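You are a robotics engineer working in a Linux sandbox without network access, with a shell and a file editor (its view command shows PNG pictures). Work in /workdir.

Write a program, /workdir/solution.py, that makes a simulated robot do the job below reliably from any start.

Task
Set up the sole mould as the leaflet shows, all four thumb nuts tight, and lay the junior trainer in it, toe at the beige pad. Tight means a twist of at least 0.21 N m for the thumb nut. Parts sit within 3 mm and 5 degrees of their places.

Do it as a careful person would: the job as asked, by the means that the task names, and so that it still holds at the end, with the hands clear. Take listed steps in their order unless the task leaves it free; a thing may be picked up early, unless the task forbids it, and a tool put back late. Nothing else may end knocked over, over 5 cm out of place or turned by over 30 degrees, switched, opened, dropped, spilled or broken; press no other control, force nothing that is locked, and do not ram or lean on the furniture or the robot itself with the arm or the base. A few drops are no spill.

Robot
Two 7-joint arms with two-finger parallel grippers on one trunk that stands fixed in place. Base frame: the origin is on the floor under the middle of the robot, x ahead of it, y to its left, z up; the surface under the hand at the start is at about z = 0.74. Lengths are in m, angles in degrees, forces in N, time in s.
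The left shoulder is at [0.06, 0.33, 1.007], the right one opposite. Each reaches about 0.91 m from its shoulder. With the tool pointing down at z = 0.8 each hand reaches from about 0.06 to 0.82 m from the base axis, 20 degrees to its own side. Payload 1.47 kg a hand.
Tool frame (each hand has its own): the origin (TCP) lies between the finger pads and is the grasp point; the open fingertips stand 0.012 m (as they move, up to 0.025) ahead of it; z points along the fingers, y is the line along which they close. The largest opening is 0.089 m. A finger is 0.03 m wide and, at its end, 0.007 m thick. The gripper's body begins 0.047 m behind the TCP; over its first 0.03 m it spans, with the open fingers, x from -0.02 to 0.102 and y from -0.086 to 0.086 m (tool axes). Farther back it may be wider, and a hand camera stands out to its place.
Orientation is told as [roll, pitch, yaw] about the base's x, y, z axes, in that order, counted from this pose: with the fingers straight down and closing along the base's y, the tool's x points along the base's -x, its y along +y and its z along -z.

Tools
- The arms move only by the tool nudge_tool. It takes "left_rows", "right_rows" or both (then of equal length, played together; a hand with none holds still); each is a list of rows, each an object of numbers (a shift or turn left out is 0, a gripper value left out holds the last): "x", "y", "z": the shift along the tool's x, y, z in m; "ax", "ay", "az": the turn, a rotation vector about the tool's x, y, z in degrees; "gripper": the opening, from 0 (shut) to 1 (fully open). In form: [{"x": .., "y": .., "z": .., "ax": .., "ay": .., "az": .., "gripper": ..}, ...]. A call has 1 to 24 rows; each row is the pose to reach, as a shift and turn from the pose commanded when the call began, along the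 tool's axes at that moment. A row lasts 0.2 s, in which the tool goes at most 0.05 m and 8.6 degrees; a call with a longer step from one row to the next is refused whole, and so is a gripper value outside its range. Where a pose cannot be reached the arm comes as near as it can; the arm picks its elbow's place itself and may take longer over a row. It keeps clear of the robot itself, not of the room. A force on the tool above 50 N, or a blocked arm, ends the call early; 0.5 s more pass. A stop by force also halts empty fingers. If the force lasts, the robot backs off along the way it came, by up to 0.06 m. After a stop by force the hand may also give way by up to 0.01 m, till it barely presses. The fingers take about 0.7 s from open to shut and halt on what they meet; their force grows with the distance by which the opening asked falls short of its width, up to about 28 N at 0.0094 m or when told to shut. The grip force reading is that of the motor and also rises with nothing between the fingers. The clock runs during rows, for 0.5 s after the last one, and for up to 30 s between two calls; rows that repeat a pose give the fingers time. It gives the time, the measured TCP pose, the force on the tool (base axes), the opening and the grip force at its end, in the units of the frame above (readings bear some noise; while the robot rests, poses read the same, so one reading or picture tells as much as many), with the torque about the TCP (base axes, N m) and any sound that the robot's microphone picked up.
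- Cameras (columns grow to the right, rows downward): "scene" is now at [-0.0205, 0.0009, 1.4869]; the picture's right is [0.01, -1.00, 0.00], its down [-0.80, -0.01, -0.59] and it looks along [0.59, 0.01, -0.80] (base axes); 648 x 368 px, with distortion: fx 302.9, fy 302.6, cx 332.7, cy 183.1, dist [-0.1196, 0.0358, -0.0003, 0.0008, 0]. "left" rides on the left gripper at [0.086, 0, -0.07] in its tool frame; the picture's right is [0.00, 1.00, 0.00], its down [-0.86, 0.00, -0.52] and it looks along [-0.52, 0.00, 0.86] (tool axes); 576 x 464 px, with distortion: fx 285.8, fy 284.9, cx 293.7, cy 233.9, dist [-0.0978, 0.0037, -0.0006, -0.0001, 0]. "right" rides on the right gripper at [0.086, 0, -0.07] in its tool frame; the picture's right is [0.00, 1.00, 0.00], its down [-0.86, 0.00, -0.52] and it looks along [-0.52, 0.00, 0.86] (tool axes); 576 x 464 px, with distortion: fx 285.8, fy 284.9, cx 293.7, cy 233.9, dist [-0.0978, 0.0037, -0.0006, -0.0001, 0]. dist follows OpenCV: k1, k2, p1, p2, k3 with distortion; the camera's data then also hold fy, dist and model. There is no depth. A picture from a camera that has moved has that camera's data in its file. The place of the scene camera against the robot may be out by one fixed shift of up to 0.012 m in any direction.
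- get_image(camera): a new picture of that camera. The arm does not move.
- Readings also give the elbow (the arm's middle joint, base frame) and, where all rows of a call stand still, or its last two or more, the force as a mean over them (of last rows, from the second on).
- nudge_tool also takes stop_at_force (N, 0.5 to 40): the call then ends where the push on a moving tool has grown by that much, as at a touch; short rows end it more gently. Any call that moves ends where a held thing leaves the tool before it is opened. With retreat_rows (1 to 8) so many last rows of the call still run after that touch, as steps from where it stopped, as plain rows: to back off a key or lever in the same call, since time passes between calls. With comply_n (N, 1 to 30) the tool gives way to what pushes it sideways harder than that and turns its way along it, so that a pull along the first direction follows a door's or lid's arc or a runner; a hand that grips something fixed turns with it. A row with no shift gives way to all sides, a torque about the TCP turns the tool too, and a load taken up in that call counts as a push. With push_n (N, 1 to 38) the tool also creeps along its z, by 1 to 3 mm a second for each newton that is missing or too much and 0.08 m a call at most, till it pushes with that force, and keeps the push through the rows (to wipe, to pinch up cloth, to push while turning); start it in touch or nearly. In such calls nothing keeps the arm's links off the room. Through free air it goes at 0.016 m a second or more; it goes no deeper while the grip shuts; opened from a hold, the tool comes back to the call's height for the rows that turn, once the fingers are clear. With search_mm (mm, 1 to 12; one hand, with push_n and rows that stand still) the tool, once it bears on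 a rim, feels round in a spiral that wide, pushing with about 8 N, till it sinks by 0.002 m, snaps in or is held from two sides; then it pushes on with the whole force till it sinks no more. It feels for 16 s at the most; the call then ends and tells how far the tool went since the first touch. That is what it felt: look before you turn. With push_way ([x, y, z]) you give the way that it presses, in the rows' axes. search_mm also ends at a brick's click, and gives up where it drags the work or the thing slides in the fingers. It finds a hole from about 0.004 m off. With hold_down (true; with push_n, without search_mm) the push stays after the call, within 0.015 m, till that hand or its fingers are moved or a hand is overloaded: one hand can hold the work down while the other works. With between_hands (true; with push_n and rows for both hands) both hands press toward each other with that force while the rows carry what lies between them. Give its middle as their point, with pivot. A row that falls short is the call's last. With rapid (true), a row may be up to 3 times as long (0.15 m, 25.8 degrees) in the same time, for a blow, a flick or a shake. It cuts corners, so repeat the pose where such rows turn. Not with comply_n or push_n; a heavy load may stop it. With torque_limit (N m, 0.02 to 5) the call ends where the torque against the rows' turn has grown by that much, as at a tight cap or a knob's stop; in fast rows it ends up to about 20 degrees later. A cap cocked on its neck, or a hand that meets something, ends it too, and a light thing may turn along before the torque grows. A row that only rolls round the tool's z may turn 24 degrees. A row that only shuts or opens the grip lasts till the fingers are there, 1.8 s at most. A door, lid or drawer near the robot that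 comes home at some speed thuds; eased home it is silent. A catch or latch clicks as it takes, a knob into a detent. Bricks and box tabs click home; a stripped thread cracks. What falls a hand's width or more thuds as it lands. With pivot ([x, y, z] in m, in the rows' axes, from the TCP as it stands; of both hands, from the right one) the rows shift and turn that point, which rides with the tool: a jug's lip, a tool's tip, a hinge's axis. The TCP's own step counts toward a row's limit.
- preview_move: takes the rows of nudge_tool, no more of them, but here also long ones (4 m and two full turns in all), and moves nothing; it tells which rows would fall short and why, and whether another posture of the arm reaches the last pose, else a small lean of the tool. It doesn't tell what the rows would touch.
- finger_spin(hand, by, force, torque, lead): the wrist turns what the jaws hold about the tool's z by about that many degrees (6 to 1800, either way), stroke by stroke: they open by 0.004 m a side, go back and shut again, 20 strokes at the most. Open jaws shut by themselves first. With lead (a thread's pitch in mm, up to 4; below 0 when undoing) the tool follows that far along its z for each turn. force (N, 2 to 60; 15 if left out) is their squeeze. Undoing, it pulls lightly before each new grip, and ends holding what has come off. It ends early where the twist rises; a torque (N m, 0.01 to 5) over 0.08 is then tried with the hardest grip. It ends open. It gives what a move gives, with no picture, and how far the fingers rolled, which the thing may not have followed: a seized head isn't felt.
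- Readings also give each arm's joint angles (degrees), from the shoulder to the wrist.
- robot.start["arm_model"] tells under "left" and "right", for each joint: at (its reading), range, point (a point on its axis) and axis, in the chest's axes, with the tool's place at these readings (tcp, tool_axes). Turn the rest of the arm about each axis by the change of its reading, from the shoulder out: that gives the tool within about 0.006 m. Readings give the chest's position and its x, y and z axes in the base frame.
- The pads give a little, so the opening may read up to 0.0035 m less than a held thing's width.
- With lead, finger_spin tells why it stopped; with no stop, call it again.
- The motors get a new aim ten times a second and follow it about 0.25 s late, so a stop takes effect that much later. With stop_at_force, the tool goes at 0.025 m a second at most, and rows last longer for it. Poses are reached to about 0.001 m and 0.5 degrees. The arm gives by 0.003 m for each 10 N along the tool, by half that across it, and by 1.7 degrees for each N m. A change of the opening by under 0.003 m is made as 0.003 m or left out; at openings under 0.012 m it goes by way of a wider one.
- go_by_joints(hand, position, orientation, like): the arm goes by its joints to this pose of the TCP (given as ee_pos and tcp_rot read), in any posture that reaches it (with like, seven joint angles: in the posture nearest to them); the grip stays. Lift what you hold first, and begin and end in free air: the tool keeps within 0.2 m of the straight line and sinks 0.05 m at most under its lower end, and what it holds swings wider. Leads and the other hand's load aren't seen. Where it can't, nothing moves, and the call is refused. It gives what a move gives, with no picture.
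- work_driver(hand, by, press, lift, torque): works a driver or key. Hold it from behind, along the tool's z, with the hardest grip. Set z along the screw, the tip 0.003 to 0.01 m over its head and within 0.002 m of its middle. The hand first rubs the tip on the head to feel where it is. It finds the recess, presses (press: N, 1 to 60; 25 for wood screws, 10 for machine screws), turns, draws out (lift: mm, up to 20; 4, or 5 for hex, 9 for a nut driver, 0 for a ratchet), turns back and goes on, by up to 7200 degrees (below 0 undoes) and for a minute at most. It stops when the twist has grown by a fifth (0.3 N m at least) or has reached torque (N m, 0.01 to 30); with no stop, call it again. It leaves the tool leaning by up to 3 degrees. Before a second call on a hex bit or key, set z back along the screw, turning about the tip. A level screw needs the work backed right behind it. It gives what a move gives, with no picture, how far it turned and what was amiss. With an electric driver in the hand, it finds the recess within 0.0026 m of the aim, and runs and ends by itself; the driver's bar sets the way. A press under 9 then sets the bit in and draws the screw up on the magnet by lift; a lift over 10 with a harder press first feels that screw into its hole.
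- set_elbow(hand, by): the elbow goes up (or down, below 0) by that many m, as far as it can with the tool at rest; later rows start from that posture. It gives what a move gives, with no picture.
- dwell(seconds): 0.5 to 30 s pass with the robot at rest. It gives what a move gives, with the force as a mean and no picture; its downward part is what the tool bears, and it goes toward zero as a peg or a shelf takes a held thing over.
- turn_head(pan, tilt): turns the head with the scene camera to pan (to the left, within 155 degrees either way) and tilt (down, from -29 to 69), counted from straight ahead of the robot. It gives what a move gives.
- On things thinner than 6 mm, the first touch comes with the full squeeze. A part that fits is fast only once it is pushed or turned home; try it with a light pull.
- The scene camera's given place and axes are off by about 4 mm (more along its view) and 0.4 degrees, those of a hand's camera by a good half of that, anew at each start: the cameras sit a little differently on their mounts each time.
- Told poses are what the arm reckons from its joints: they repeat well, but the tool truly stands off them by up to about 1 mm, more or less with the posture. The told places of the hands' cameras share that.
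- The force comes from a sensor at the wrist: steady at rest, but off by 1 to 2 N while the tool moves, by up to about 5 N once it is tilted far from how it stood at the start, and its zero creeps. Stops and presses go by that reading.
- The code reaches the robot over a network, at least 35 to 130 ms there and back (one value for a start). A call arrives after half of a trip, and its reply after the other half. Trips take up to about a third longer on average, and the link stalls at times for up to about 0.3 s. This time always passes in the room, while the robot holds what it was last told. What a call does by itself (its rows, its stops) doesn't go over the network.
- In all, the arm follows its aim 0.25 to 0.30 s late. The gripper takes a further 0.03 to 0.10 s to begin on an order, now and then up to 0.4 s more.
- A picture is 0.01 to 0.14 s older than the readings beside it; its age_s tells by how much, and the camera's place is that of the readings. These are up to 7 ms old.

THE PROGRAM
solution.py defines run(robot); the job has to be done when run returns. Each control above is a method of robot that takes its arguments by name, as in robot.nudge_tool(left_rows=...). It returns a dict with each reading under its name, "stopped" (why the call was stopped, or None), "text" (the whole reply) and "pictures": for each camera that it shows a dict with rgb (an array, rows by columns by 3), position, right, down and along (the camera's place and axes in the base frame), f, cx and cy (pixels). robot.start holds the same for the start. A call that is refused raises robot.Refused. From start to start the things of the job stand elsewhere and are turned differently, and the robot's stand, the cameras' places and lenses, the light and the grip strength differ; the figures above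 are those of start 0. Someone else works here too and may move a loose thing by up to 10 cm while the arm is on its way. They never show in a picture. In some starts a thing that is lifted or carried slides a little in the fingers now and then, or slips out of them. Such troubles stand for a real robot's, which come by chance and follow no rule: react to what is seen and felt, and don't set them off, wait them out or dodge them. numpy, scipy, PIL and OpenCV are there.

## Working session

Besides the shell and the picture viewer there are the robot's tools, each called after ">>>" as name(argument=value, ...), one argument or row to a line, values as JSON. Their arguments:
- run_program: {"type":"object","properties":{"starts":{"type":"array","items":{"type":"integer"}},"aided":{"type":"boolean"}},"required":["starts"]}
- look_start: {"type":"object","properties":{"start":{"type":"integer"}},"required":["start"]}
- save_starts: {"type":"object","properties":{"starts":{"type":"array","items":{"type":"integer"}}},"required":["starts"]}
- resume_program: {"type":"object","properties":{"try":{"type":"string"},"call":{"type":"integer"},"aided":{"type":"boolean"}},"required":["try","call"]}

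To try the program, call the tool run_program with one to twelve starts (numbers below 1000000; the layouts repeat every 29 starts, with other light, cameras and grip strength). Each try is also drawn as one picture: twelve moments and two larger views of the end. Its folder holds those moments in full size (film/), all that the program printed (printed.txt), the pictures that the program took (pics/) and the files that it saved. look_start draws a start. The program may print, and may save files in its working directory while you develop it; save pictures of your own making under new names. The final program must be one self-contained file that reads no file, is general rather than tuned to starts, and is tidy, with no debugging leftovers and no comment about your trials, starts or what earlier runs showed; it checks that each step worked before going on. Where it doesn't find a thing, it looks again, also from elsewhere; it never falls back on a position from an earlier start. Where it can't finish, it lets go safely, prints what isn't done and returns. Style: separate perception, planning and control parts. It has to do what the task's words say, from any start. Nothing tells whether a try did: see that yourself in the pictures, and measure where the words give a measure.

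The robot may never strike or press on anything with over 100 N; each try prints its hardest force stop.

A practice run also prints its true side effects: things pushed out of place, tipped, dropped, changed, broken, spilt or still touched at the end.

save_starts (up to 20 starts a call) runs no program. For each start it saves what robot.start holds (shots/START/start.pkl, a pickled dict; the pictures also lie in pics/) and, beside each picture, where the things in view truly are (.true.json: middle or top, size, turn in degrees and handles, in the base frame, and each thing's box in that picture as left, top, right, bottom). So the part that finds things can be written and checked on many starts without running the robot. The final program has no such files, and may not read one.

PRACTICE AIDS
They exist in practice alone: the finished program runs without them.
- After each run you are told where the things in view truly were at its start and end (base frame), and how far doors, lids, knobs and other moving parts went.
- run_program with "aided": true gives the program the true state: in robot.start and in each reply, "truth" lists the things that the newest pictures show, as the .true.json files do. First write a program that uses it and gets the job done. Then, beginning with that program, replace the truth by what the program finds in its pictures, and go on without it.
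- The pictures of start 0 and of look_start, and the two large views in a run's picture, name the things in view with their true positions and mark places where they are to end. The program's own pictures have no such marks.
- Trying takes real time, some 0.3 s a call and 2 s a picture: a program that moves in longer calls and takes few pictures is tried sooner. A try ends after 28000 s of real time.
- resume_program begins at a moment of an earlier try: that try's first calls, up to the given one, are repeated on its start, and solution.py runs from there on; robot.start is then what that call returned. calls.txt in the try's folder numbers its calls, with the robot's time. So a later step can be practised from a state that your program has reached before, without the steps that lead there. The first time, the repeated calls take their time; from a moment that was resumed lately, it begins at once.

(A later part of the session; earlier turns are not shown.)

>>> run_program(
  starts=[212,213,214,215,216,217,218,219,220,221,222,223],
)

```text
start 212: the program ran to its end; ended at 1495 s after 772 calls; force stops 0; side effects: none; picture: runs/029_start212/film.png
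truly, at the start (base frame, m): brown sole pad middle [0.529, -0.241, 0.745], turned -90.0 degrees; wall block middle [0.845, 0.367, 0.752], turned -175.0 degrees; wall block middle [0.746, 0.257, 0.752], turned 57.0 degrees; wall block middle [0.785, 0.2, 0.752], turned -110.0 degrees; wall block middle [0.751, 0.444, 0.752], turned 64.0 degrees; wall block middle [0.725, 0.582, 0.752], turned 161.0 degrees; wall block middle [0.601, 0.525, 0.752], turned -105.0 degrees; slotted cover middle [0.647, -0.086, 0.744], turned -91.0 degrees; slotted cover middle [0.723, -0.165, 0.744], turned -91.0 degrees; yellow side pad middle [0.466, -0.06, 0.765], turned 94.0 degrees; yellow side pad middle [0.471, -0.137, 0.765], turned -94.0 degrees; grey heel pad middle [0.442, 0.278, 0.761], turned -96.0 degrees; beige toe pad middle [0.602, 0.263, 0.761], turned -122.0 degrees; heel clamp plate middle [0.464, 0.439, 0.755], turned -93.0 degrees; toe clamp plate middle [0.604, 0.433, 0.755], turned -93.0 degrees; junior trainer middle [0.578, -0.41, 0.791], turned 178.0 degrees
truly, at the end (base frame, m): brown sole pad middle [0.604, 0.06, 0.763], turned -90.0 degrees; wall block middle [0.563, 0.14, 0.77], turned 90.0 degrees; wall block middle [0.605, 0.141, 0.77], turned 90.0 degrees; wall block middle [0.563, -0.021, 0.77], turned -90.0 degrees; wall block middle [0.647, -0.021, 0.77], turned 91.0 degrees; wall block middle [0.604, -0.021, 0.77], turned 90.0 degrees; wall block middle [0.646, 0.141, 0.77], turned -90.0 degrees; slotted cover middle [0.606, 0.141, 0.786], turned -90.0 degrees; slotted cover middle [0.605, -0.021, 0.786], turned -90.0 degrees; yellow side pad middle [0.605, 0.006, 0.783], turned 90.0 degrees; yellow side pad middle [0.605, 0.114, 0.783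], turned -90.0 degrees; grey heel pad middle [0.484, 0.06, 0.779], turned -91.0 degrees; beige toe pad middle [0.725, 0.06, 0.779], turned -90.0 degrees; heel clamp plate middle [0.483, 0.06, 0.803], turned -90.0 degrees; toe clamp plate middle [0.727, 0.06, 0.803], turned -90.0 degrees; junior trainer middle [0.604, 0.059, 0.819], turned -90.0 degrees
The mould is set up and the trainer lies in it.

start 213: the program ran to its end; ended at 1169 s after 665 calls; force stops 1, the hardest at 50 N; side effects: none; picture: runs/029_start213/film.png
truly, at the start (base frame, m): brown sole pad middle [0.507, -0.199, 0.745], turned -85.0 degrees; wall block middle [0.715, 0.284, 0.752], turned 61.0 degrees; wall block middle [0.743, 0.346, 0.752], turned -145.0 degrees; wall block middle [0.754, -0.039, 0.752], turned 112.0 degrees; wall block middle [0.753, 0.488, 0.752], turned 135.0 degrees; wall block middle [0.68, 0.449, 0.752], turned -65.0 degrees; wall block middle [0.855, 0.547, 0.752], turned -27.0 degrees; slotted cover middle [0.613, -0.049, 0.744], turned -91.0 degrees; slotted cover middle [0.632, -0.112, 0.744], turned -97.0 degrees; yellow side pad middle [0.402, -0.021, 0.765], turned -119.0 degrees; yellow side pad middle [0.439, -0.104, 0.765], turned -84.0 degrees; grey heel pad middle [0.411, 0.298, 0.761], turned -48.0 degrees; beige toe pad middle [0.563, 0.295, 0.761], turned -87.0 degrees; heel clamp plate middle [0.686, 0.589, 0.743], turned 88.0 degrees; toe clamp plate middle [0.556, 0.474, 0.752], turned 176.0 degrees; junior trainer middle [0.581, -0.329, 0.791], turned 98.0 degrees
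truly, at the end (base frame, m): brown sole pad middle [0.555, 0.11, 0.763], turned -90.0 degrees; wall block middle [0.597, 0.029, 0.77], turned 90.0 degrees; wall block middle [0.513, 0.191, 0.77], turned -90.0 degrees; wall block middle [0.596, 0.191, 0.77], turned 90.0 degrees; wall block middle [0.555, 0.029, 0.77], turned 90.0 degrees; wall block middle [0.555, 0.191, 0.77], turned -90.0 degrees; wall block middle [0.514, 0.029, 0.77], turned -90.0 degrees; slotted cover middle [0.556, 0.029, 0.786], turned -90.0 degrees; slotted cover middle [0.556, 0.191, 0.786], turned -90.0 degrees; yellow side pad middle [0.555, 0.164, 0.783], turned -90.0 degrees; yellow side pad middle [0.555, 0.056, 0.783], turned -90.0 degrees; grey heel pad middle [0.433, 0.109, 0.779], turned -90.0 degrees; beige toe pad middle [0.676, 0.11, 0.779], turned -90.0 degrees; heel clamp plate middle [0.434, 0.11, 0.803], turned -90.0 degrees; toe clamp plate middle [0.675, 0.11, 0.803], turned -90.0 degrees; junior trainer middle [0.555, 0.11, 0.819], turned -90.0 degrees
The mould is set up and the trainer lies in it.

start 214: the program ran to its end; ended at 1236 s after 647 calls; force stops 0; side effects: none; picture: runs/029_start214/film.png
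truly, at the start (base frame, m): brown sole pad middle [0.494, -0.294, 0.745], turned -93.0 degrees; wall block middle [0.699, 0.168, 0.752], turned -74.0 degrees; wall block middle [0.769, -0.116, 0.752], turned 86.0 degrees; wall block middle [0.787, 0.346, 0.752], turned -171.0 degrees; wall block middle [0.715, 0.239, 0.752], turned 96.0 degrees; wall block middle [0.859, 0.439, 0.752], turned 128.0 degrees; wall block middle [0.767, 0.211, 0.752], turned 163.0 degrees; slotted cover middle [0.612, -0.146, 0.744], turned -97.0 degrees; slotted cover middle [0.624, -0.22, 0.744], turned -89.0 degrees; yellow side pad middle [0.434, -0.144, 0.765], turned -96.0 degrees; yellow side pad middle [0.423, -0.199, 0.765], turned -89.0 degrees; grey heel pad middle [0.445, 0.221, 0.761], turned -83.0 degrees; beige toe pad middle [0.587, 0.224, 0.761], turned 94.0 degrees; heel clamp plate middle [0.451, 0.434, 0.752], turned -38.0 degrees; toe clamp plate middle [0.607, 0.449, 0.755], turned -60.0 degrees; junior trainer middle [0.492, -0.483, 0.791], turned 179.0 degrees
truly, at the end (base frame, m): brown sole pad middle [0.556, 0.01, 0.763], turned -90.0 degrees; wall block middle [0.555, -0.071, 0.77], turned -90.0 degrees; wall block middle [0.597, 0.091, 0.77], turned 90.0 degrees; wall block middle [0.513, -0.071, 0.77], turned -90.0 degrees; wall block middle [0.555, 0.091, 0.77], turned 90.0 degrees; wall block middle [0.513, 0.09, 0.77], turned -90.0 degrees; wall block middle [0.596, -0.071, 0.77], turned 90.0 degrees; slotted cover middle [0.554, 0.091, 0.786], turned -90.0 degrees; slotted cover middle [0.555, -0.071, 0.786], turned -90.0 degrees; yellow side pad middle [0.556, -0.044, 0.783], turned -90.0 degrees; yellow side pad middle [0.555, 0.064,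 0.783], turned -90.0 degrees; grey heel pad middle [0.434, 0.009, 0.779], turned -90.0 degrees; beige toe pad middle [0.676, 0.01, 0.779], turned -90.0 degrees; heel clamp plate middle [0.434, 0.009, 0.803], turned -90.0 degrees; toe clamp plate middle [0.677, 0.01, 0.803], turned -90.0 degrees; junior trainer middle [0.555, 0.009, 0.819], turned -90.0 degrees
The mould is set up and the trainer lies in it.

start 215: the program ran to its end; ended at 1307 s after 680 calls; force stops 0; side effects: none; picture: runs/029_start215/film.png
truly, at the start (base frame, m): brown sole pad middle [0.479, -0.205, 0.745], turned -84.0 degrees; wall block middle [0.692, 0.488, 0.752], turned 140.0 degrees; wall block middle [0.836, 0.393, 0.752], turned 52.0 degrees; wall block middle [0.535, 0.594, 0.752], turned -2.0 degrees; wall block middle [0.74, 0.287, 0.752], turned -110.0 degrees; wall block middle [0.754, 0.625, 0.752], turned 56.0 degrees; wall block middle [0.628, 0.574, 0.752], turned -152.0 degrees; slotted cover middle [0.635, -0.054, 0.744], turned -90.0 degrees; slotted cover middle [0.765, 0.068, 0.744], turned -12.0 degrees; yellow side pad middle [0.418, -0.039, 0.765], turned -95.0 degrees; yellow side pad middle [0.435, -0.122, 0.765], turned 85.0 degrees; grey heel pad middle [0.425, 0.297, 0.761], turned -81.0 degrees; beige toe pad middle [0.628, 0.307, 0.761], turned -78.0 degrees; heel clamp plate middle [0.418, 0.473, 0.755], turned 166.0 degrees; toe clamp plate middle [0.563, 0.471, 0.755], turned -90.0 degrees; junior trainer middle [0.512, -0.349, 0.791], turned 76.0 degrees
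truly, at the end (base frame, m): brown sole pad middle [0.555, 0.11, 0.763], turned -90.0 degrees; wall block middle [0.556, 0.029, 0.77], turned 90.0 degrees; wall block middle [0.514, 0.19, 0.77], turned -90.0 degrees; wall block middle [0.555, 0.191, 0.77], turned -90.0 degrees; wall block middle [0.596, 0.192, 0.77], turned -90.0 degrees; wall block middle [0.597, 0.03, 0.77], turned 90.0 degrees; wall block middle [0.513, 0.029, 0.77], turned 90.0 degrees; slotted cover middle [0.555, 0.029, 0.786], turned -90.0 degrees; slotted cover middle [0.555, 0.191, 0.786], turned 90.0 degrees; yellow side pad middle [0.555, 0.056, 0.783], turned -90.0 degrees; yellow side pad middle [0.555, 0.164, 0.783], turned 90.0 degrees; grey heel pad middle [0.434, 0.11, 0.779], turned -90.0 degrees; beige toe pad middle [0.677, 0.11, 0.779], turned -90.0 degrees; heel clamp plate middle [0.434, 0.11, 0.803], turned -90.0 degrees; toe clamp plate middle [0.677, 0.11, 0.803], turned -90.0 degrees; junior trainer middle [0.557, 0.11, 0.819], turned -90.0 degrees
The mould is set up and the trainer lies in it.

start 216: the program ran to its end; ended at 1325 s after 734 calls; force stops 0; side effects: none; picture: runs/029_start216/film.png
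truly, at the start (base frame, m): brown sole pad middle [0.527, -0.249, 0.745], turned -90.0 degrees; wall block middle [0.78, 0.284, 0.752], turned 81.0 degrees; wall block middle [0.726, 0.305, 0.752], turned 84.0 degrees; wall block middle [0.518, 0.543, 0.752], turned -145.0 degrees; wall block middle [0.744, 0.212, 0.752], turned 123.0 degrees; wall block middle [0.767, 0.443, 0.752], turned -78.0 degrees; wall block middle [0.731, 0.502, 0.752], turned -76.0 degrees; slotted cover middle [0.671, -0.094, 0.744], turned -89.0 degrees; slotted cover middle [0.675, -0.159, 0.744], turned -88.0 degrees; yellow side pad middle [0.47, -0.083, 0.765], turned -100.0 degrees; yellow side pad middle [0.48, -0.149, 0.765], turned -85.0 degrees; grey heel pad middle [0.483, 0.246, 0.761], turned -89.0 degrees; beige toe pad middle [0.614, 0.267, 0.761], turned -89.0 degrees; heel clamp plate middle [0.467, 0.427, 0.755], turned -91.0 degrees; toe clamp plate middle [0.856, 0.54, 0.743], turned -170.0 degrees; junior trainer middle [0.577, -0.422, 0.791], turned 27.0 degrees
truly, at the end (base frame, m): brown sole pad middle [0.605, 0.06, 0.763], turned -90.0 degrees; wall block middle [0.563, 0.141, 0.77], turned 90.0 degrees; wall block middle [0.647, -0.021, 0.77], turned 90.0 degrees; wall block middle [0.563, -0.021, 0.77], turned 90.0 degrees; wall block middle [0.605, -0.021, 0.77], turned 90.0 degrees; wall block middle [0.647, 0.141, 0.77], turned -91.0 degrees; wall block middle [0.605, 0.141, 0.77], turned -90.0 degrees; slotted cover middle [0.605, 0.141, 0.786], turned -90.0 degrees; slotted cover middle [0.605, -0.021, 0.786], turned -90.0 degrees; yellow side pad middle [0.606, 0.006, 0.783], turned -90.0 degrees; yellow side pad middle [0.605, 0.114, 0.783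], turned -90.0 degrees; grey heel pad middle [0.484, 0.06, 0.779], turned -90.0 degrees; beige toe pad middle [0.727, 0.06, 0.779], turned -90.0 degrees; heel clamp plate middle [0.485, 0.06, 0.803], turned -90.0 degrees; toe clamp plate middle [0.727, 0.059, 0.803], turned -90.0 degrees; junior trainer middle [0.606, 0.06, 0.819], turned -90.0 degrees
The mould is set up and the trainer lies in it.

start 217: the program ran to its end; ended at 1083 s after 618 calls; force stops 0; side effects: none; picture: runs/029_start217/film.png
truly, at the start (base frame, m): brown sole pad middle [0.488, -0.284, 0.745], turned -87.0 degrees; wall block middle [0.71, 0.432, 0.752], turned 140.0 degrees; wall block middle [0.679, 0.177, 0.752], turned -98.0 degrees; wall block middle [0.739, 0.161, 0.752], turned -142.0 degrees; wall block middle [0.761, 0.247, 0.752], turned -116.0 degrees; wall block middle [0.777, 0.479, 0.752], turned -97.0 degrees; wall block middle [0.703, 0.329, 0.752], turned -45.0 degrees; slotted cover middle [0.71, -0.149, 0.744], turned 80.0 degrees; slotted cover middle [0.627, -0.21, 0.744], turned -90.0 degrees; yellow side pad middle [0.446, -0.148, 0.765], turned -99.0 degrees; yellow side pad middle [0.422, -0.205, 0.765], turned -90.0 degrees; grey heel pad middle [0.405, 0.188, 0.761], turned -116.0 degrees; beige toe pad middle [0.582, 0.244, 0.761], turned -89.0 degrees; heel clamp plate middle [0.45, 0.356, 0.753], turned -2.0 degrees; toe clamp plate middle [0.577, 0.524, 0.743], turned -3.0 degrees; junior trainer middle [0.522, -0.424, 0.791], turned -67.0 degrees
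truly, at the end (base frame, m): brown sole pad middle [0.556, 0.01, 0.763], turned -90.0 degrees; wall block middle [0.554, -0.071, 0.77], turned 90.0 degrees; wall block middle [0.555, 0.091, 0.77], turned -90.0 degrees; wall block middle [0.513, 0.091, 0.77], turned -90.0 degrees; wall block middle [0.513, -0.071, 0.77], turned -90.0 degrees; wall block middle [0.597, 0.091, 0.77], turned -90.0 degrees; wall block middle [0.597, -0.071, 0.77], turned -90.0 degrees; slotted cover middle [0.556, 0.091, 0.786], turned 90.0 degrees; slotted cover middle [0.555, -0.071, 0.786], turned -90.0 degrees; yellow side pad middle [0.556, -0.044, 0.783], turned -90.0 degrees; yellow side pad middle [0.554, 0.064, 0.783], turned -90.0 degrees; grey heel pad middle [0.434, 0.01, 0.779], turned -90.0 degrees; beige toe pad middle [0.676, 0.01, 0.779], turned -90.0 degrees; heel clamp plate middle [0.434, 0.01, 0.803], turned -90.0 degrees; toe clamp plate middle [0.676, 0.011, 0.803], turned -90.0 degrees; junior trainer middle [0.555, 0.009, 0.819], turned -90.0 degrees
The mould is set up and the trainer lies in it.

start 218: the program ran to its end; ended at 1479 s after 780 calls; force stops 0; side effects: none; picture: runs/029_start218/film.png
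truly, at the start (base frame, m): brown sole pad middle [0.469, -0.313, 0.745], turned -95.0 degrees; wall block middle [0.656, 0.207, 0.752], turned -39.0 degrees; wall block middle [0.796, 0.397, 0.752], turned 173.0 degrees; wall block middle [0.778, 0.161, 0.752], turned 20.0 degrees; wall block middle [0.643, 0.152, 0.752], turned 100.0 degrees; wall block middle [0.702, 0.43, 0.752], turned 6.0 degrees; wall block middle [0.593, 0.469, 0.752], turned 23.0 degrees; slotted cover middle [0.678, -0.158, 0.744], turned -91.0 degrees; slotted cover middle [0.627, -0.21, 0.744], turned -90.0 degrees; yellow side pad middle [0.427, -0.129, 0.765], turned 66.0 degrees; yellow side pad middle [0.44, -0.228, 0.765], turned -92.0 degrees; grey heel pad middle [0.408, 0.206, 0.761], turned -90.0 degrees; beige toe pad middle [0.533, 0.215, 0.761], turned -96.0 degrees; heel clamp plate middle [0.444, 0.431, 0.752], turned -110.0 degrees; toe clamp plate middle [0.569, 0.358, 0.755], turned -93.0 degrees; junior trainer middle [0.603, -0.485, 0.791], turned -112.0 degrees
truly, at the end (base frame, m): wall block middle [0.555, -0.072, 0.77], turned -90.0 degrees; wall block middle [0.597, 0.09, 0.77], turned 90.0 degrees; wall block middle [0.513, 0.09, 0.77], turned -90.0 degrees; wall block middle [0.555, 0.09, 0.77], turned 90.0 degrees; wall block middle [0.597, -0.072, 0.77], turned -90.0 degrees; wall block middle [0.513, -0.071, 0.77], turned -90.0 degrees; slotted cover middle [0.555, 0.091, 0.786], turned -90.0 degrees; slotted cover middle [0.555, -0.071, 0.786], turned -91.0 degrees; yellow side pad middle [0.555, 0.063, 0.783], turned 90.0 degrees; yellow side pad middle [0.555, -0.044, 0.783], turned -90.0 degrees; grey heel pad middle [0.434, 0.01, 0.779],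 turned -91.0 degrees; beige toe pad middle [0.676, 0.009, 0.779], turned -90.0 degrees; heel clamp plate middle [0.434, 0.009, 0.803], turned -90.0 degrees; toe clamp plate middle [0.676, 0.009, 0.803], turned -90.0 degrees; junior trainer middle [0.554, 0.01, 0.819], turned -90.0 degrees; thumb nut middle [0.701, 0.047, 0.815], turned -23.0 degrees
The mould is set up and the trainer lies in it.

start 219: the program ran to its end; ended at 1094 s after 619 calls; force stops 0; side effects: none; picture: runs/029_start219/film.png
truly, at the start (base frame, m): brown sole pad middle [0.48, -0.24, 0.745], turned -92.0 degrees; wall block middle [0.769, 0.073, 0.752], turned 161.0 degrees; wall block middle [0.85, 0.389, 0.752], turned 101.0 degrees; wall block middle [0.733, 0.453, 0.752], turned 41.0 degrees; wall block middle [0.42, 0.522, 0.752], turned -50.0 degrees; wall block middle [0.742, 0.213, 0.752], turned 54.0 degrees; wall block middle [0.729, 0.51, 0.752], turned -18.0 degrees; slotted cover middle [0.651, -0.108, 0.744], turned -93.0 degrees; slotted cover middle [0.631, -0.163, 0.744], turned -93.0 degrees; yellow side pad middle [0.468, -0.096, 0.765], turned -90.0 degrees; yellow side pad middle [0.415, -0.162, 0.765], turned -77.0 degrees; grey heel pad middle [0.413, 0.244, 0.761], turned -43.0 degrees; beige toe pad middle [0.613, 0.273, 0.761], turned 9.0 degrees; heel clamp plate middle [0.424, 0.4, 0.755], turned -88.0 degrees; toe clamp plate middle [0.605, 0.454, 0.755], turned 136.0 degrees; junior trainer middle [0.465, -0.425, 0.791], turned 175.0 degrees
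truly, at the end (base frame, m): brown sole pad middle [0.554, 0.06, 0.763], turned -90.0 degrees; wall block middle [0.513, 0.141, 0.77], turned 90.0 degrees; wall block middle [0.513, -0.021, 0.77], turned 90.0 degrees; wall block middle [0.597, -0.021, 0.77], turned 90.0 degrees; wall block middle [0.555, 0.141, 0.77], turned -90.0 degrees; wall block middle [0.597, 0.141, 0.77], turned 90.0 degrees; wall block middle [0.554, -0.021, 0.77], turned -90.0 degrees; slotted cover middle [0.555, 0.141, 0.786], turned -90.0 degrees; slotted cover middle [0.555, -0.021, 0.786], turned -90.0 degrees; yellow side pad middle [0.556, 0.006, 0.783], turned -90.0 degrees; yellow side pad middle [0.556, 0.114, 0.783], turned -90.0 degrees; grey heel pad middle [0.434, 0.059, 0.779], turned -90.0 degrees; beige toe pad middle [0.676, 0.06, 0.779], turned -90.0 degrees; heel clamp plate middle [0.434, 0.06, 0.803], turned -90.0 degrees; toe clamp plate middle [0.676, 0.06, 0.803], turned -90.0 degrees; junior trainer middle [0.555, 0.059, 0.819], turned -90.0 degrees
The mould is set up and the trainer lies in it.

start 220: the program ran to its end; ended at 1237 s after 656 calls; force stops 0; side effects: none; picture: runs/029_start220/film.png
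truly, at the start (base frame, m): brown sole pad middle [0.473, -0.312, 0.745], turned -89.0 degrees; wall block middle [0.685, 0.509, 0.752], turned -43.0 degrees; wall block middle [0.846, 0.405, 0.752], turned 47.0 degrees; wall block middle [0.78, 0.042, 0.752], turned -172.0 degrees; wall block middle [0.721, 0.236, 0.752], turned 54.0 degrees; wall block middle [0.705, 0.173, 0.752], turned -81.0 degrees; wall block middle [0.745, 0.43, 0.752], turned 18.0 degrees; slotted cover middle [0.656, -0.147, 0.744], turned -102.0 degrees; slotted cover middle [0.631, -0.212, 0.744], turned -90.0 degrees; yellow side pad middle [0.47, -0.152, 0.765], turned -89.0 degrees; yellow side pad middle [0.446, -0.219, 0.765], turned -87.0 degrees; grey heel pad middle [0.465, 0.235, 0.761], turned -92.0 degrees; beige toe pad middle [0.595, 0.196, 0.761], turned -86.0 degrees; heel clamp plate middle [0.441, 0.528, 0.743], turned -37.0 degrees; toe clamp plate middle [0.625, 0.383, 0.751], turned 0.0 degrees; junior trainer middle [0.471, -0.46, 0.791], turned 90.0 degrees
truly, at the end (base frame, m): brown sole pad middle [0.556, 0.01, 0.763], turned -90.0 degrees; wall block middle [0.556, -0.071, 0.77], turned -90.0 degrees; wall block middle [0.596, -0.071, 0.77], turned 90.0 degrees; wall block middle [0.513, 0.091, 0.77], turned 90.0 degrees; wall block middle [0.597, 0.091, 0.77], turned 90.0 degrees; wall block middle [0.555, 0.091, 0.77], turned -90.0 degrees; wall block middle [0.514, -0.071, 0.77], turned -90.0 degrees; slotted cover middle [0.556, 0.091, 0.786], turned -90.0 degrees; slotted cover middle [0.556, -0.071, 0.786], turned -90.0 degrees; yellow side pad middle [0.555, -0.044, 0.783], turned -90.0 degrees; yellow side pad middle [0.556, 0.064, 0.783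], turned -90.0 degrees; grey heel pad middle [0.433, 0.01, 0.779], turned -90.0 degrees; beige toe pad middle [0.676, 0.01, 0.779], turned -90.0 degrees; heel clamp plate middle [0.434, 0.01, 0.803], turned -90.0 degrees; toe clamp plate middle [0.676, 0.01, 0.803], turned -90.0 degrees; junior trainer middle [0.554, 0.011, 0.819], turned -90.0 degrees
The mould is set up and the trainer lies in it.

start 221: the program ran to its end; ended at 1197 s after 644 calls; force stops 0; side effects: none; picture: runs/029_start221/film.png
truly, at the start (base frame, m): brown sole pad middle [0.481, -0.286, 0.745], turned -90.0 degrees; wall block middle [0.813, 0.314, 0.752], turned 11.0 degrees; wall block middle [0.715, 0.179, 0.752], turned -91.0 degrees; wall block middle [0.71, 0.331, 0.752], turned 104.0 degrees; wall block middle [0.764, 0.063, 0.752], turned -126.0 degrees; wall block middle [0.737, 0.238, 0.752], turned 83.0 degrees; wall block middle [0.715, 0.396, 0.752], turned -141.0 degrees; slotted cover middle [0.58, -0.139, 0.744], turned -76.0 degrees; slotted cover middle [0.627, -0.21, 0.744], turned -90.0 degrees; yellow side pad middle [0.412, -0.126, 0.765], turned 108.0 degrees; yellow side pad middle [0.457, -0.213, 0.765], turned -96.0 degrees; grey heel pad middle [0.408, 0.204, 0.761], turned -94.0 degrees; beige toe pad middle [0.593, 0.215, 0.761], turned -125.0 degrees; heel clamp plate middle [0.413, 0.338, 0.752], turned -90.0 degrees; toe clamp plate middle [0.559, 0.491, 0.749], turned 57.0 degrees; junior trainer middle [0.541, -0.475, 0.791], turned 70.0 degrees
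truly, at the end (base frame, m): brown sole pad middle [0.555, 0.01, 0.763], turned -90.0 degrees; wall block middle [0.513, -0.071, 0.77], turned -90.0 degrees; wall block middle [0.597, 0.091, 0.77], turned -89.0 degrees; wall block middle [0.555, -0.071, 0.77], turned 90.0 degrees; wall block middle [0.512, 0.091, 0.77], turned -90.0 degrees; wall block middle [0.555, 0.091, 0.77], turned 90.0 degrees; wall block middle [0.598, -0.071, 0.77], turned -90.0 degrees; slotted cover middle [0.555, -0.071, 0.786], turned -90.0 degrees; slotted cover middle [0.555, 0.091, 0.786], turned -90.0 degrees; yellow side pad middle [0.555, 0.064, 0.783], turned 90.0 degrees; yellow side pad middle [0.555, -0.044, 0.783], turned -90.0 degrees; grey heel pad middle [0.434, 0.01, 0.779], turned -90.0 degrees; beige toe pad middle [0.676, 0.01, 0.779], turned -90.0 degrees; heel clamp plate middle [0.435, 0.01, 0.803], turned -90.0 degrees; toe clamp plate middle [0.676, 0.01, 0.803], turned -90.0 degrees; junior trainer middle [0.553, 0.01, 0.819], turned -90.0 degrees
The mould is set up and the trainer lies in it.

start 222: the program ran to its end; ended at 1258 s after 683 calls; force stops 0; side effects: none; picture: runs/029_start222/film.png
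truly, at the start (base frame, m): brown sole pad middle [0.507, -0.339, 0.745], turned -91.0 degrees; wall block middle [0.848, 0.291, 0.752], turned 173.0 degrees; wall block middle [0.788, 0.313, 0.752], turned 158.0 degrees; wall block middle [0.735, 0.177, 0.752], turned -75.0 degrees; wall block middle [0.619, 0.251, 0.752], turned 86.0 degrees; wall block middle [0.694, 0.095, 0.752], turned 140.0 degrees; wall block middle [0.759, 0.089, 0.752], turned 128.0 degrees; slotted cover middle [0.639, -0.185, 0.744], turned -93.0 degrees; slotted cover middle [0.618, -0.246, 0.744], turned -87.0 degrees; yellow side pad middle [0.441, -0.191, 0.765], turned -91.0 degrees; yellow side pad middle [0.435, -0.253, 0.765], turned -104.0 degrees; grey heel pad middle [0.431, 0.154, 0.761], turned -165.0 degrees; beige toe pad middle [0.582, 0.154, 0.761], turned -170.0 degrees; heel clamp plate middle [0.409, 0.461, 0.752], turned -44.0 degrees; toe clamp plate middle [0.597, 0.36, 0.752], turned -4.0 degrees; junior trainer middle [0.529, -0.456, 0.791], turned -100.0 degrees
truly, at the end (base frame, m): wall block middle [0.514, -0.121, 0.77], turned 90.0 degrees; wall block middle [0.597, -0.121, 0.77], turned 90.0 degrees; wall block middle [0.555, -0.121, 0.77], turned -90.0 degrees; wall block middle [0.555, 0.041, 0.77], turned 90.0 degrees; wall block middle [0.514, 0.041, 0.77], turned 90.0 degrees; wall block middle [0.597, 0.041, 0.77], turned 90.0 degrees; slotted cover middle [0.556, 0.041, 0.786], turned -90.0 degrees; slotted cover middle [0.555, -0.121, 0.786], turned -90.0 degrees; yellow side pad middle [0.556, 0.014, 0.783], turned -90.0 degrees; yellow side pad middle [0.555, -0.094, 0.783], turned -90.0 degrees; grey heel pad middle [0.434, -0.04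, 0.779], turned -90.0 degrees; beige toe pad middle [0.676, -0.04, 0.779], turned -90.0 degrees; heel clamp plate middle [0.435, -0.04, 0.803], turned -90.0 degrees; toe clamp plate middle [0.676, -0.04, 0.803], turned -90.0 degrees; junior trainer middle [0.556, -0.041, 0.819], turned -90.0 degrees; thumb nut middle [0.407, -0.01, 0.815], turned -99.0 degrees
The mould is set up and the trainer lies in it.

start 223: the program ran to its end; ended at 1522 s after 766 calls; force stops 0; side effects: none; picture: runs/029_start223/film.png
truly, at the start (base frame, m): brown sole pad middle [0.529, -0.289, 0.745], turned -90.0 degrees; wall block middle [0.744, 0.32, 0.752], turned -135.0 degrees; wall block middle [0.765, 0.207, 0.752], turned -138.0 degrees; wall block middle [0.856, 0.384, 0.752], turned 103.0 degrees; wall block middle [0.85, 0.292, 0.752], turned 115.0 degrees; wall block middle [0.504, 0.517, 0.752], turned 142.0 degrees; wall block middle [0.742, 0.531, 0.752], turned 121.0 degrees; slotted cover middle [0.723, -0.14, 0.744], turned 93.0 degrees; slotted cover middle [0.71, -0.216, 0.744], turned -93.0 degrees; yellow side pad middle [0.471, -0.122, 0.765], turned 70.0 degrees; yellow side pad middle [0.53, -0.196, 0.765], turned -75.0 degrees; grey heel pad middle [0.469, 0.205, 0.761], turned 154.0 degrees; beige toe pad middle [0.671, 0.21, 0.761], turned 92.0 degrees; heel clamp plate middle [0.491, 0.367, 0.755], turned -74.0 degrees; toe clamp plate middle [0.611, 0.413, 0.755], turned -76.0 degrees; junior trainer middle [0.598, -0.47, 0.791], turned 162.0 degrees
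truly, at the end (base frame, m): brown sole pad middle [0.606, 0.01, 0.763], turned -90.0 degrees; wall block middle [0.648, -0.071, 0.77], turned -90.0 degrees; wall block middle [0.647, 0.091, 0.77], turned -90.0 degrees; wall block middle [0.563, 0.091, 0.77], turned -90.0 degrees; wall block middle [0.563, -0.071, 0.77], turned 90.0 degrees; wall block middle [0.605, 0.091, 0.77], turned 90.0 degrees; wall block middle [0.605, -0.071, 0.77], turned 91.0 degrees; slotted cover middle [0.605, -0.071, 0.786], turned 90.0 degrees; slotted cover middle [0.606, 0.091, 0.786], turned -90.0 degrees; yellow side pad middle [0.606, 0.064, 0.783], turned 90.0 degrees; yellow side pad middle [0.606, -0.044, 0.783], turned -90.0 degrees; grey heel pad middle [0.484, 0.009, 0.779], turned -91.0 degrees; beige toe pad middle [0.726, 0.01, 0.779], turned -90.0 degrees; heel clamp plate middle [0.485, 0.01, 0.803], turned -90.0 degrees; toe clamp plate middle [0.727, 0.01, 0.803], turned -90.0 degrees; junior trainer middle [0.606, 0.011, 0.819], turned -90.0 degrees
The mould is set up and the trainer lies in it.
```

```bash
cd /workdir; cp solution.py dev/solution_good_029.py; ls runs/029_start213; grep -n -i -E "force|stop|block" runs/029_start213/calls.txt | grep -v stop_at_force | head -20; head -5 runs/029_start213/calls.txt | cut -c1-400; cat dev/off.py
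```

```text
calls.txt
film
film.png
pics
printed.txt
solution.py
1 5.5 s nudge_tool
2 7.7 s nudge_tool
3 10.8 s go_by_joints
4 16.4 s nudge_tool
5 18.8 s nudge_tool
from rv import *; import time
def calls(run): return [int(l.split()[0]) for l in open(rdir(run)+'/calls.txt') if 'get_image' in l]
def survey(run):
    f=f'/workdir/tmp/sv_{run}.pkl'; ns=calls(run); views,moulds,arms=[],{},{}
    for k,hand in enumerate(HANDS):
        wide=[View(pic(run,n),FULL_OPENING) for n in ns[8*k:8*k+3]]; col=np.median([v.table_colour for v in wide],axis=0)
        rough=(moulds.get('left') or next(filter(None,map(find_mould,wide[::-1])))).pose
        close=[View(pic(run,n),FULL_OPENING,table_colour=col) for n in ns[8*k+3:8*k+8]]
        mount,moulds[hand]=calibrate([v for v in wide+close if judge(MOULD,rough,[v]).shown>0.55],rough)
        for v in wide: v.pose=v.told@mount
        views+=wide; arms[hand]=(mount,col)
    return Scene(views,moulds),arms
def vw(run,n,arms,hand,opening=FULL_OPENING): return View(pic(run,n),opening,*arms[hand])
```

View /workdir/runs/029_start218/film.png

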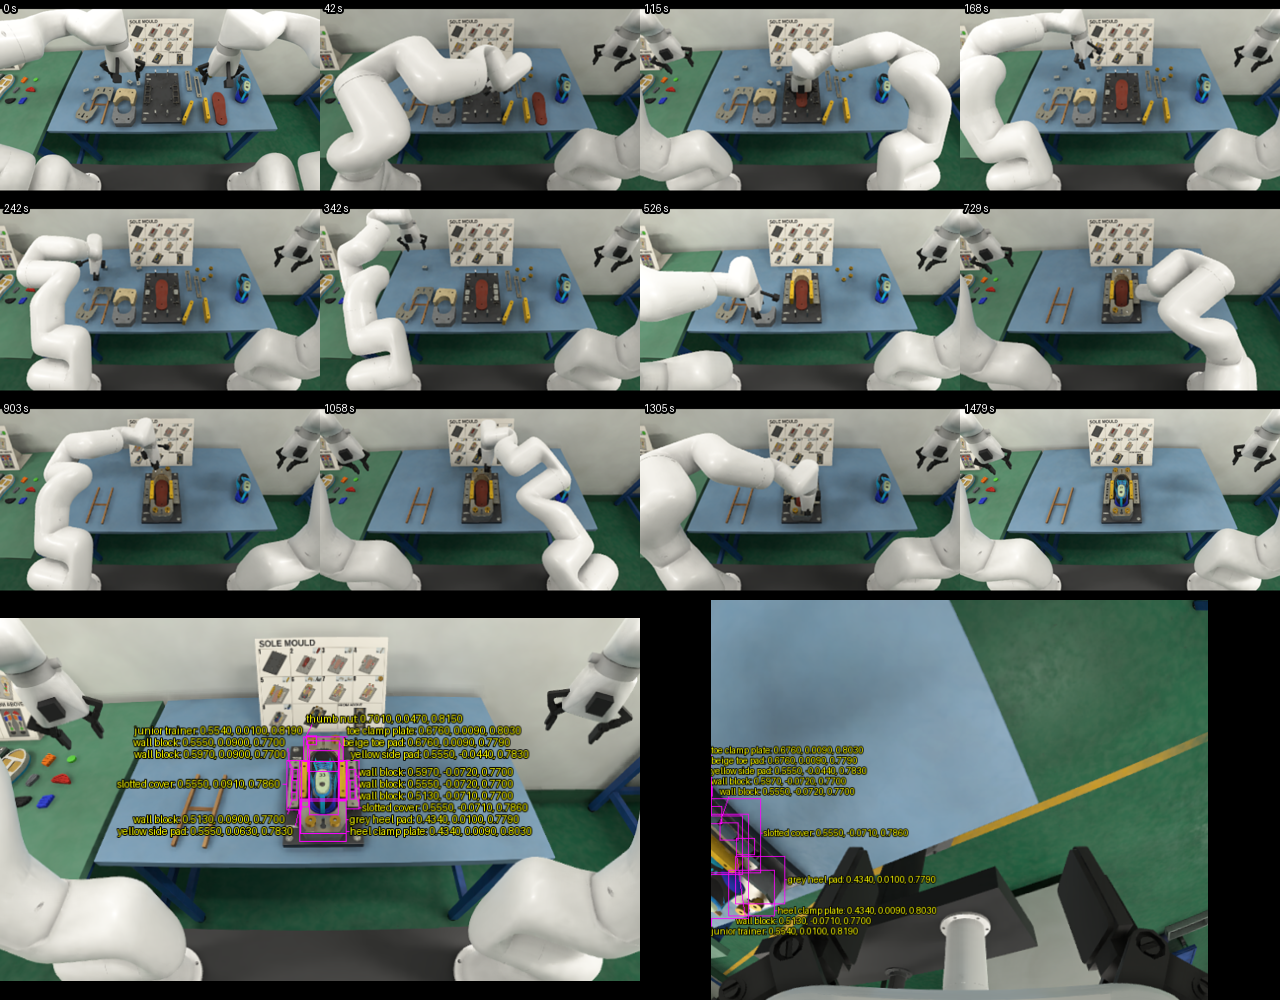

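View /workdir/runs/029_start222/film.png

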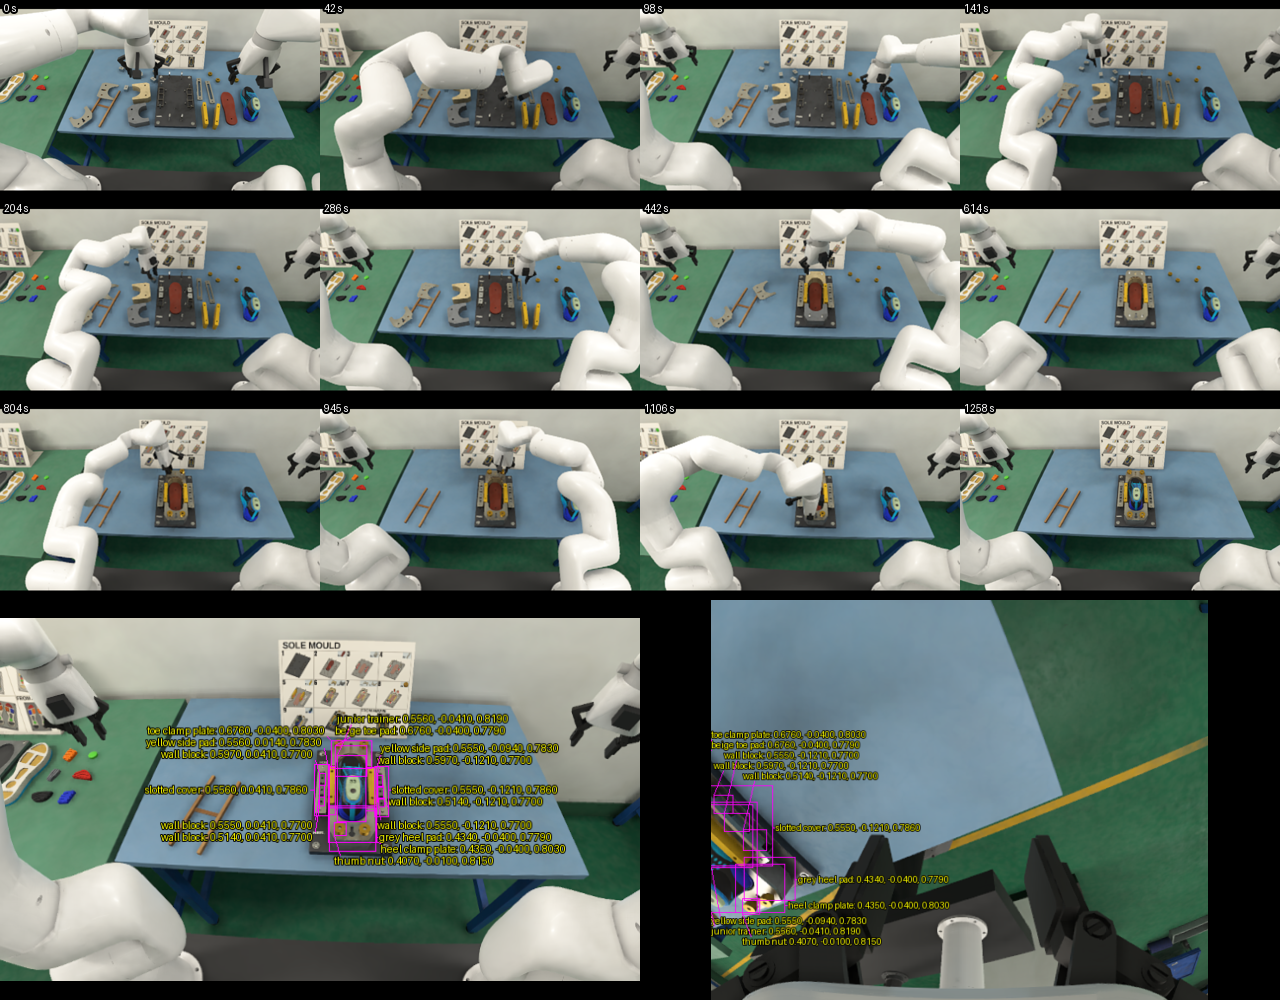

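```bash
cd /workdir; cat runs/029_start213/printed.txt; ls runs/029_start213/pics | wc -l; ls runs/029_start213/pics | head -8; awk '{print $4}' runs/029_start213/calls.txt | sort | uniq -c; awk 'NF>4' runs/029_start213/calls.txt | head; ls runs/029_start213/film; cat runs/029_start213/pics/$(ls runs/029_start213/pics | grep json | sed -n 5p)
```

```text
The mould is set up and the trainer lies in it.
282
000_left.json
000_left.png
000_right.json
000_right.png
000_scene.json
000_scene.png
012_left.json
012_left.png
    138 get_image
      2 go_by_joints
    525 nudge_tool
00_0s.png
01_40s.png
02_82s.png
03_135s.png
04_192s.png
05_266s.png
06_409s.png
07_574s.png
08_756s.png
09_890s.png
10_1041s.png
11_1169s.png
{"position": [0.5992, 0.3497, 1.121], "right": [1.0, 0.0057, 0.0013], "down": [0.0051, -0.961, 0.2766], "along": [0.0028, -0.2766, -0.961], "f": 285.8, "cx": 293.7, "cy": 233.9, "fy": 284.9, "dist": [-0.0978, 0.0037, -0.0006, -0.0001, 0], "model": "radial", "age_s": 0.031}
```

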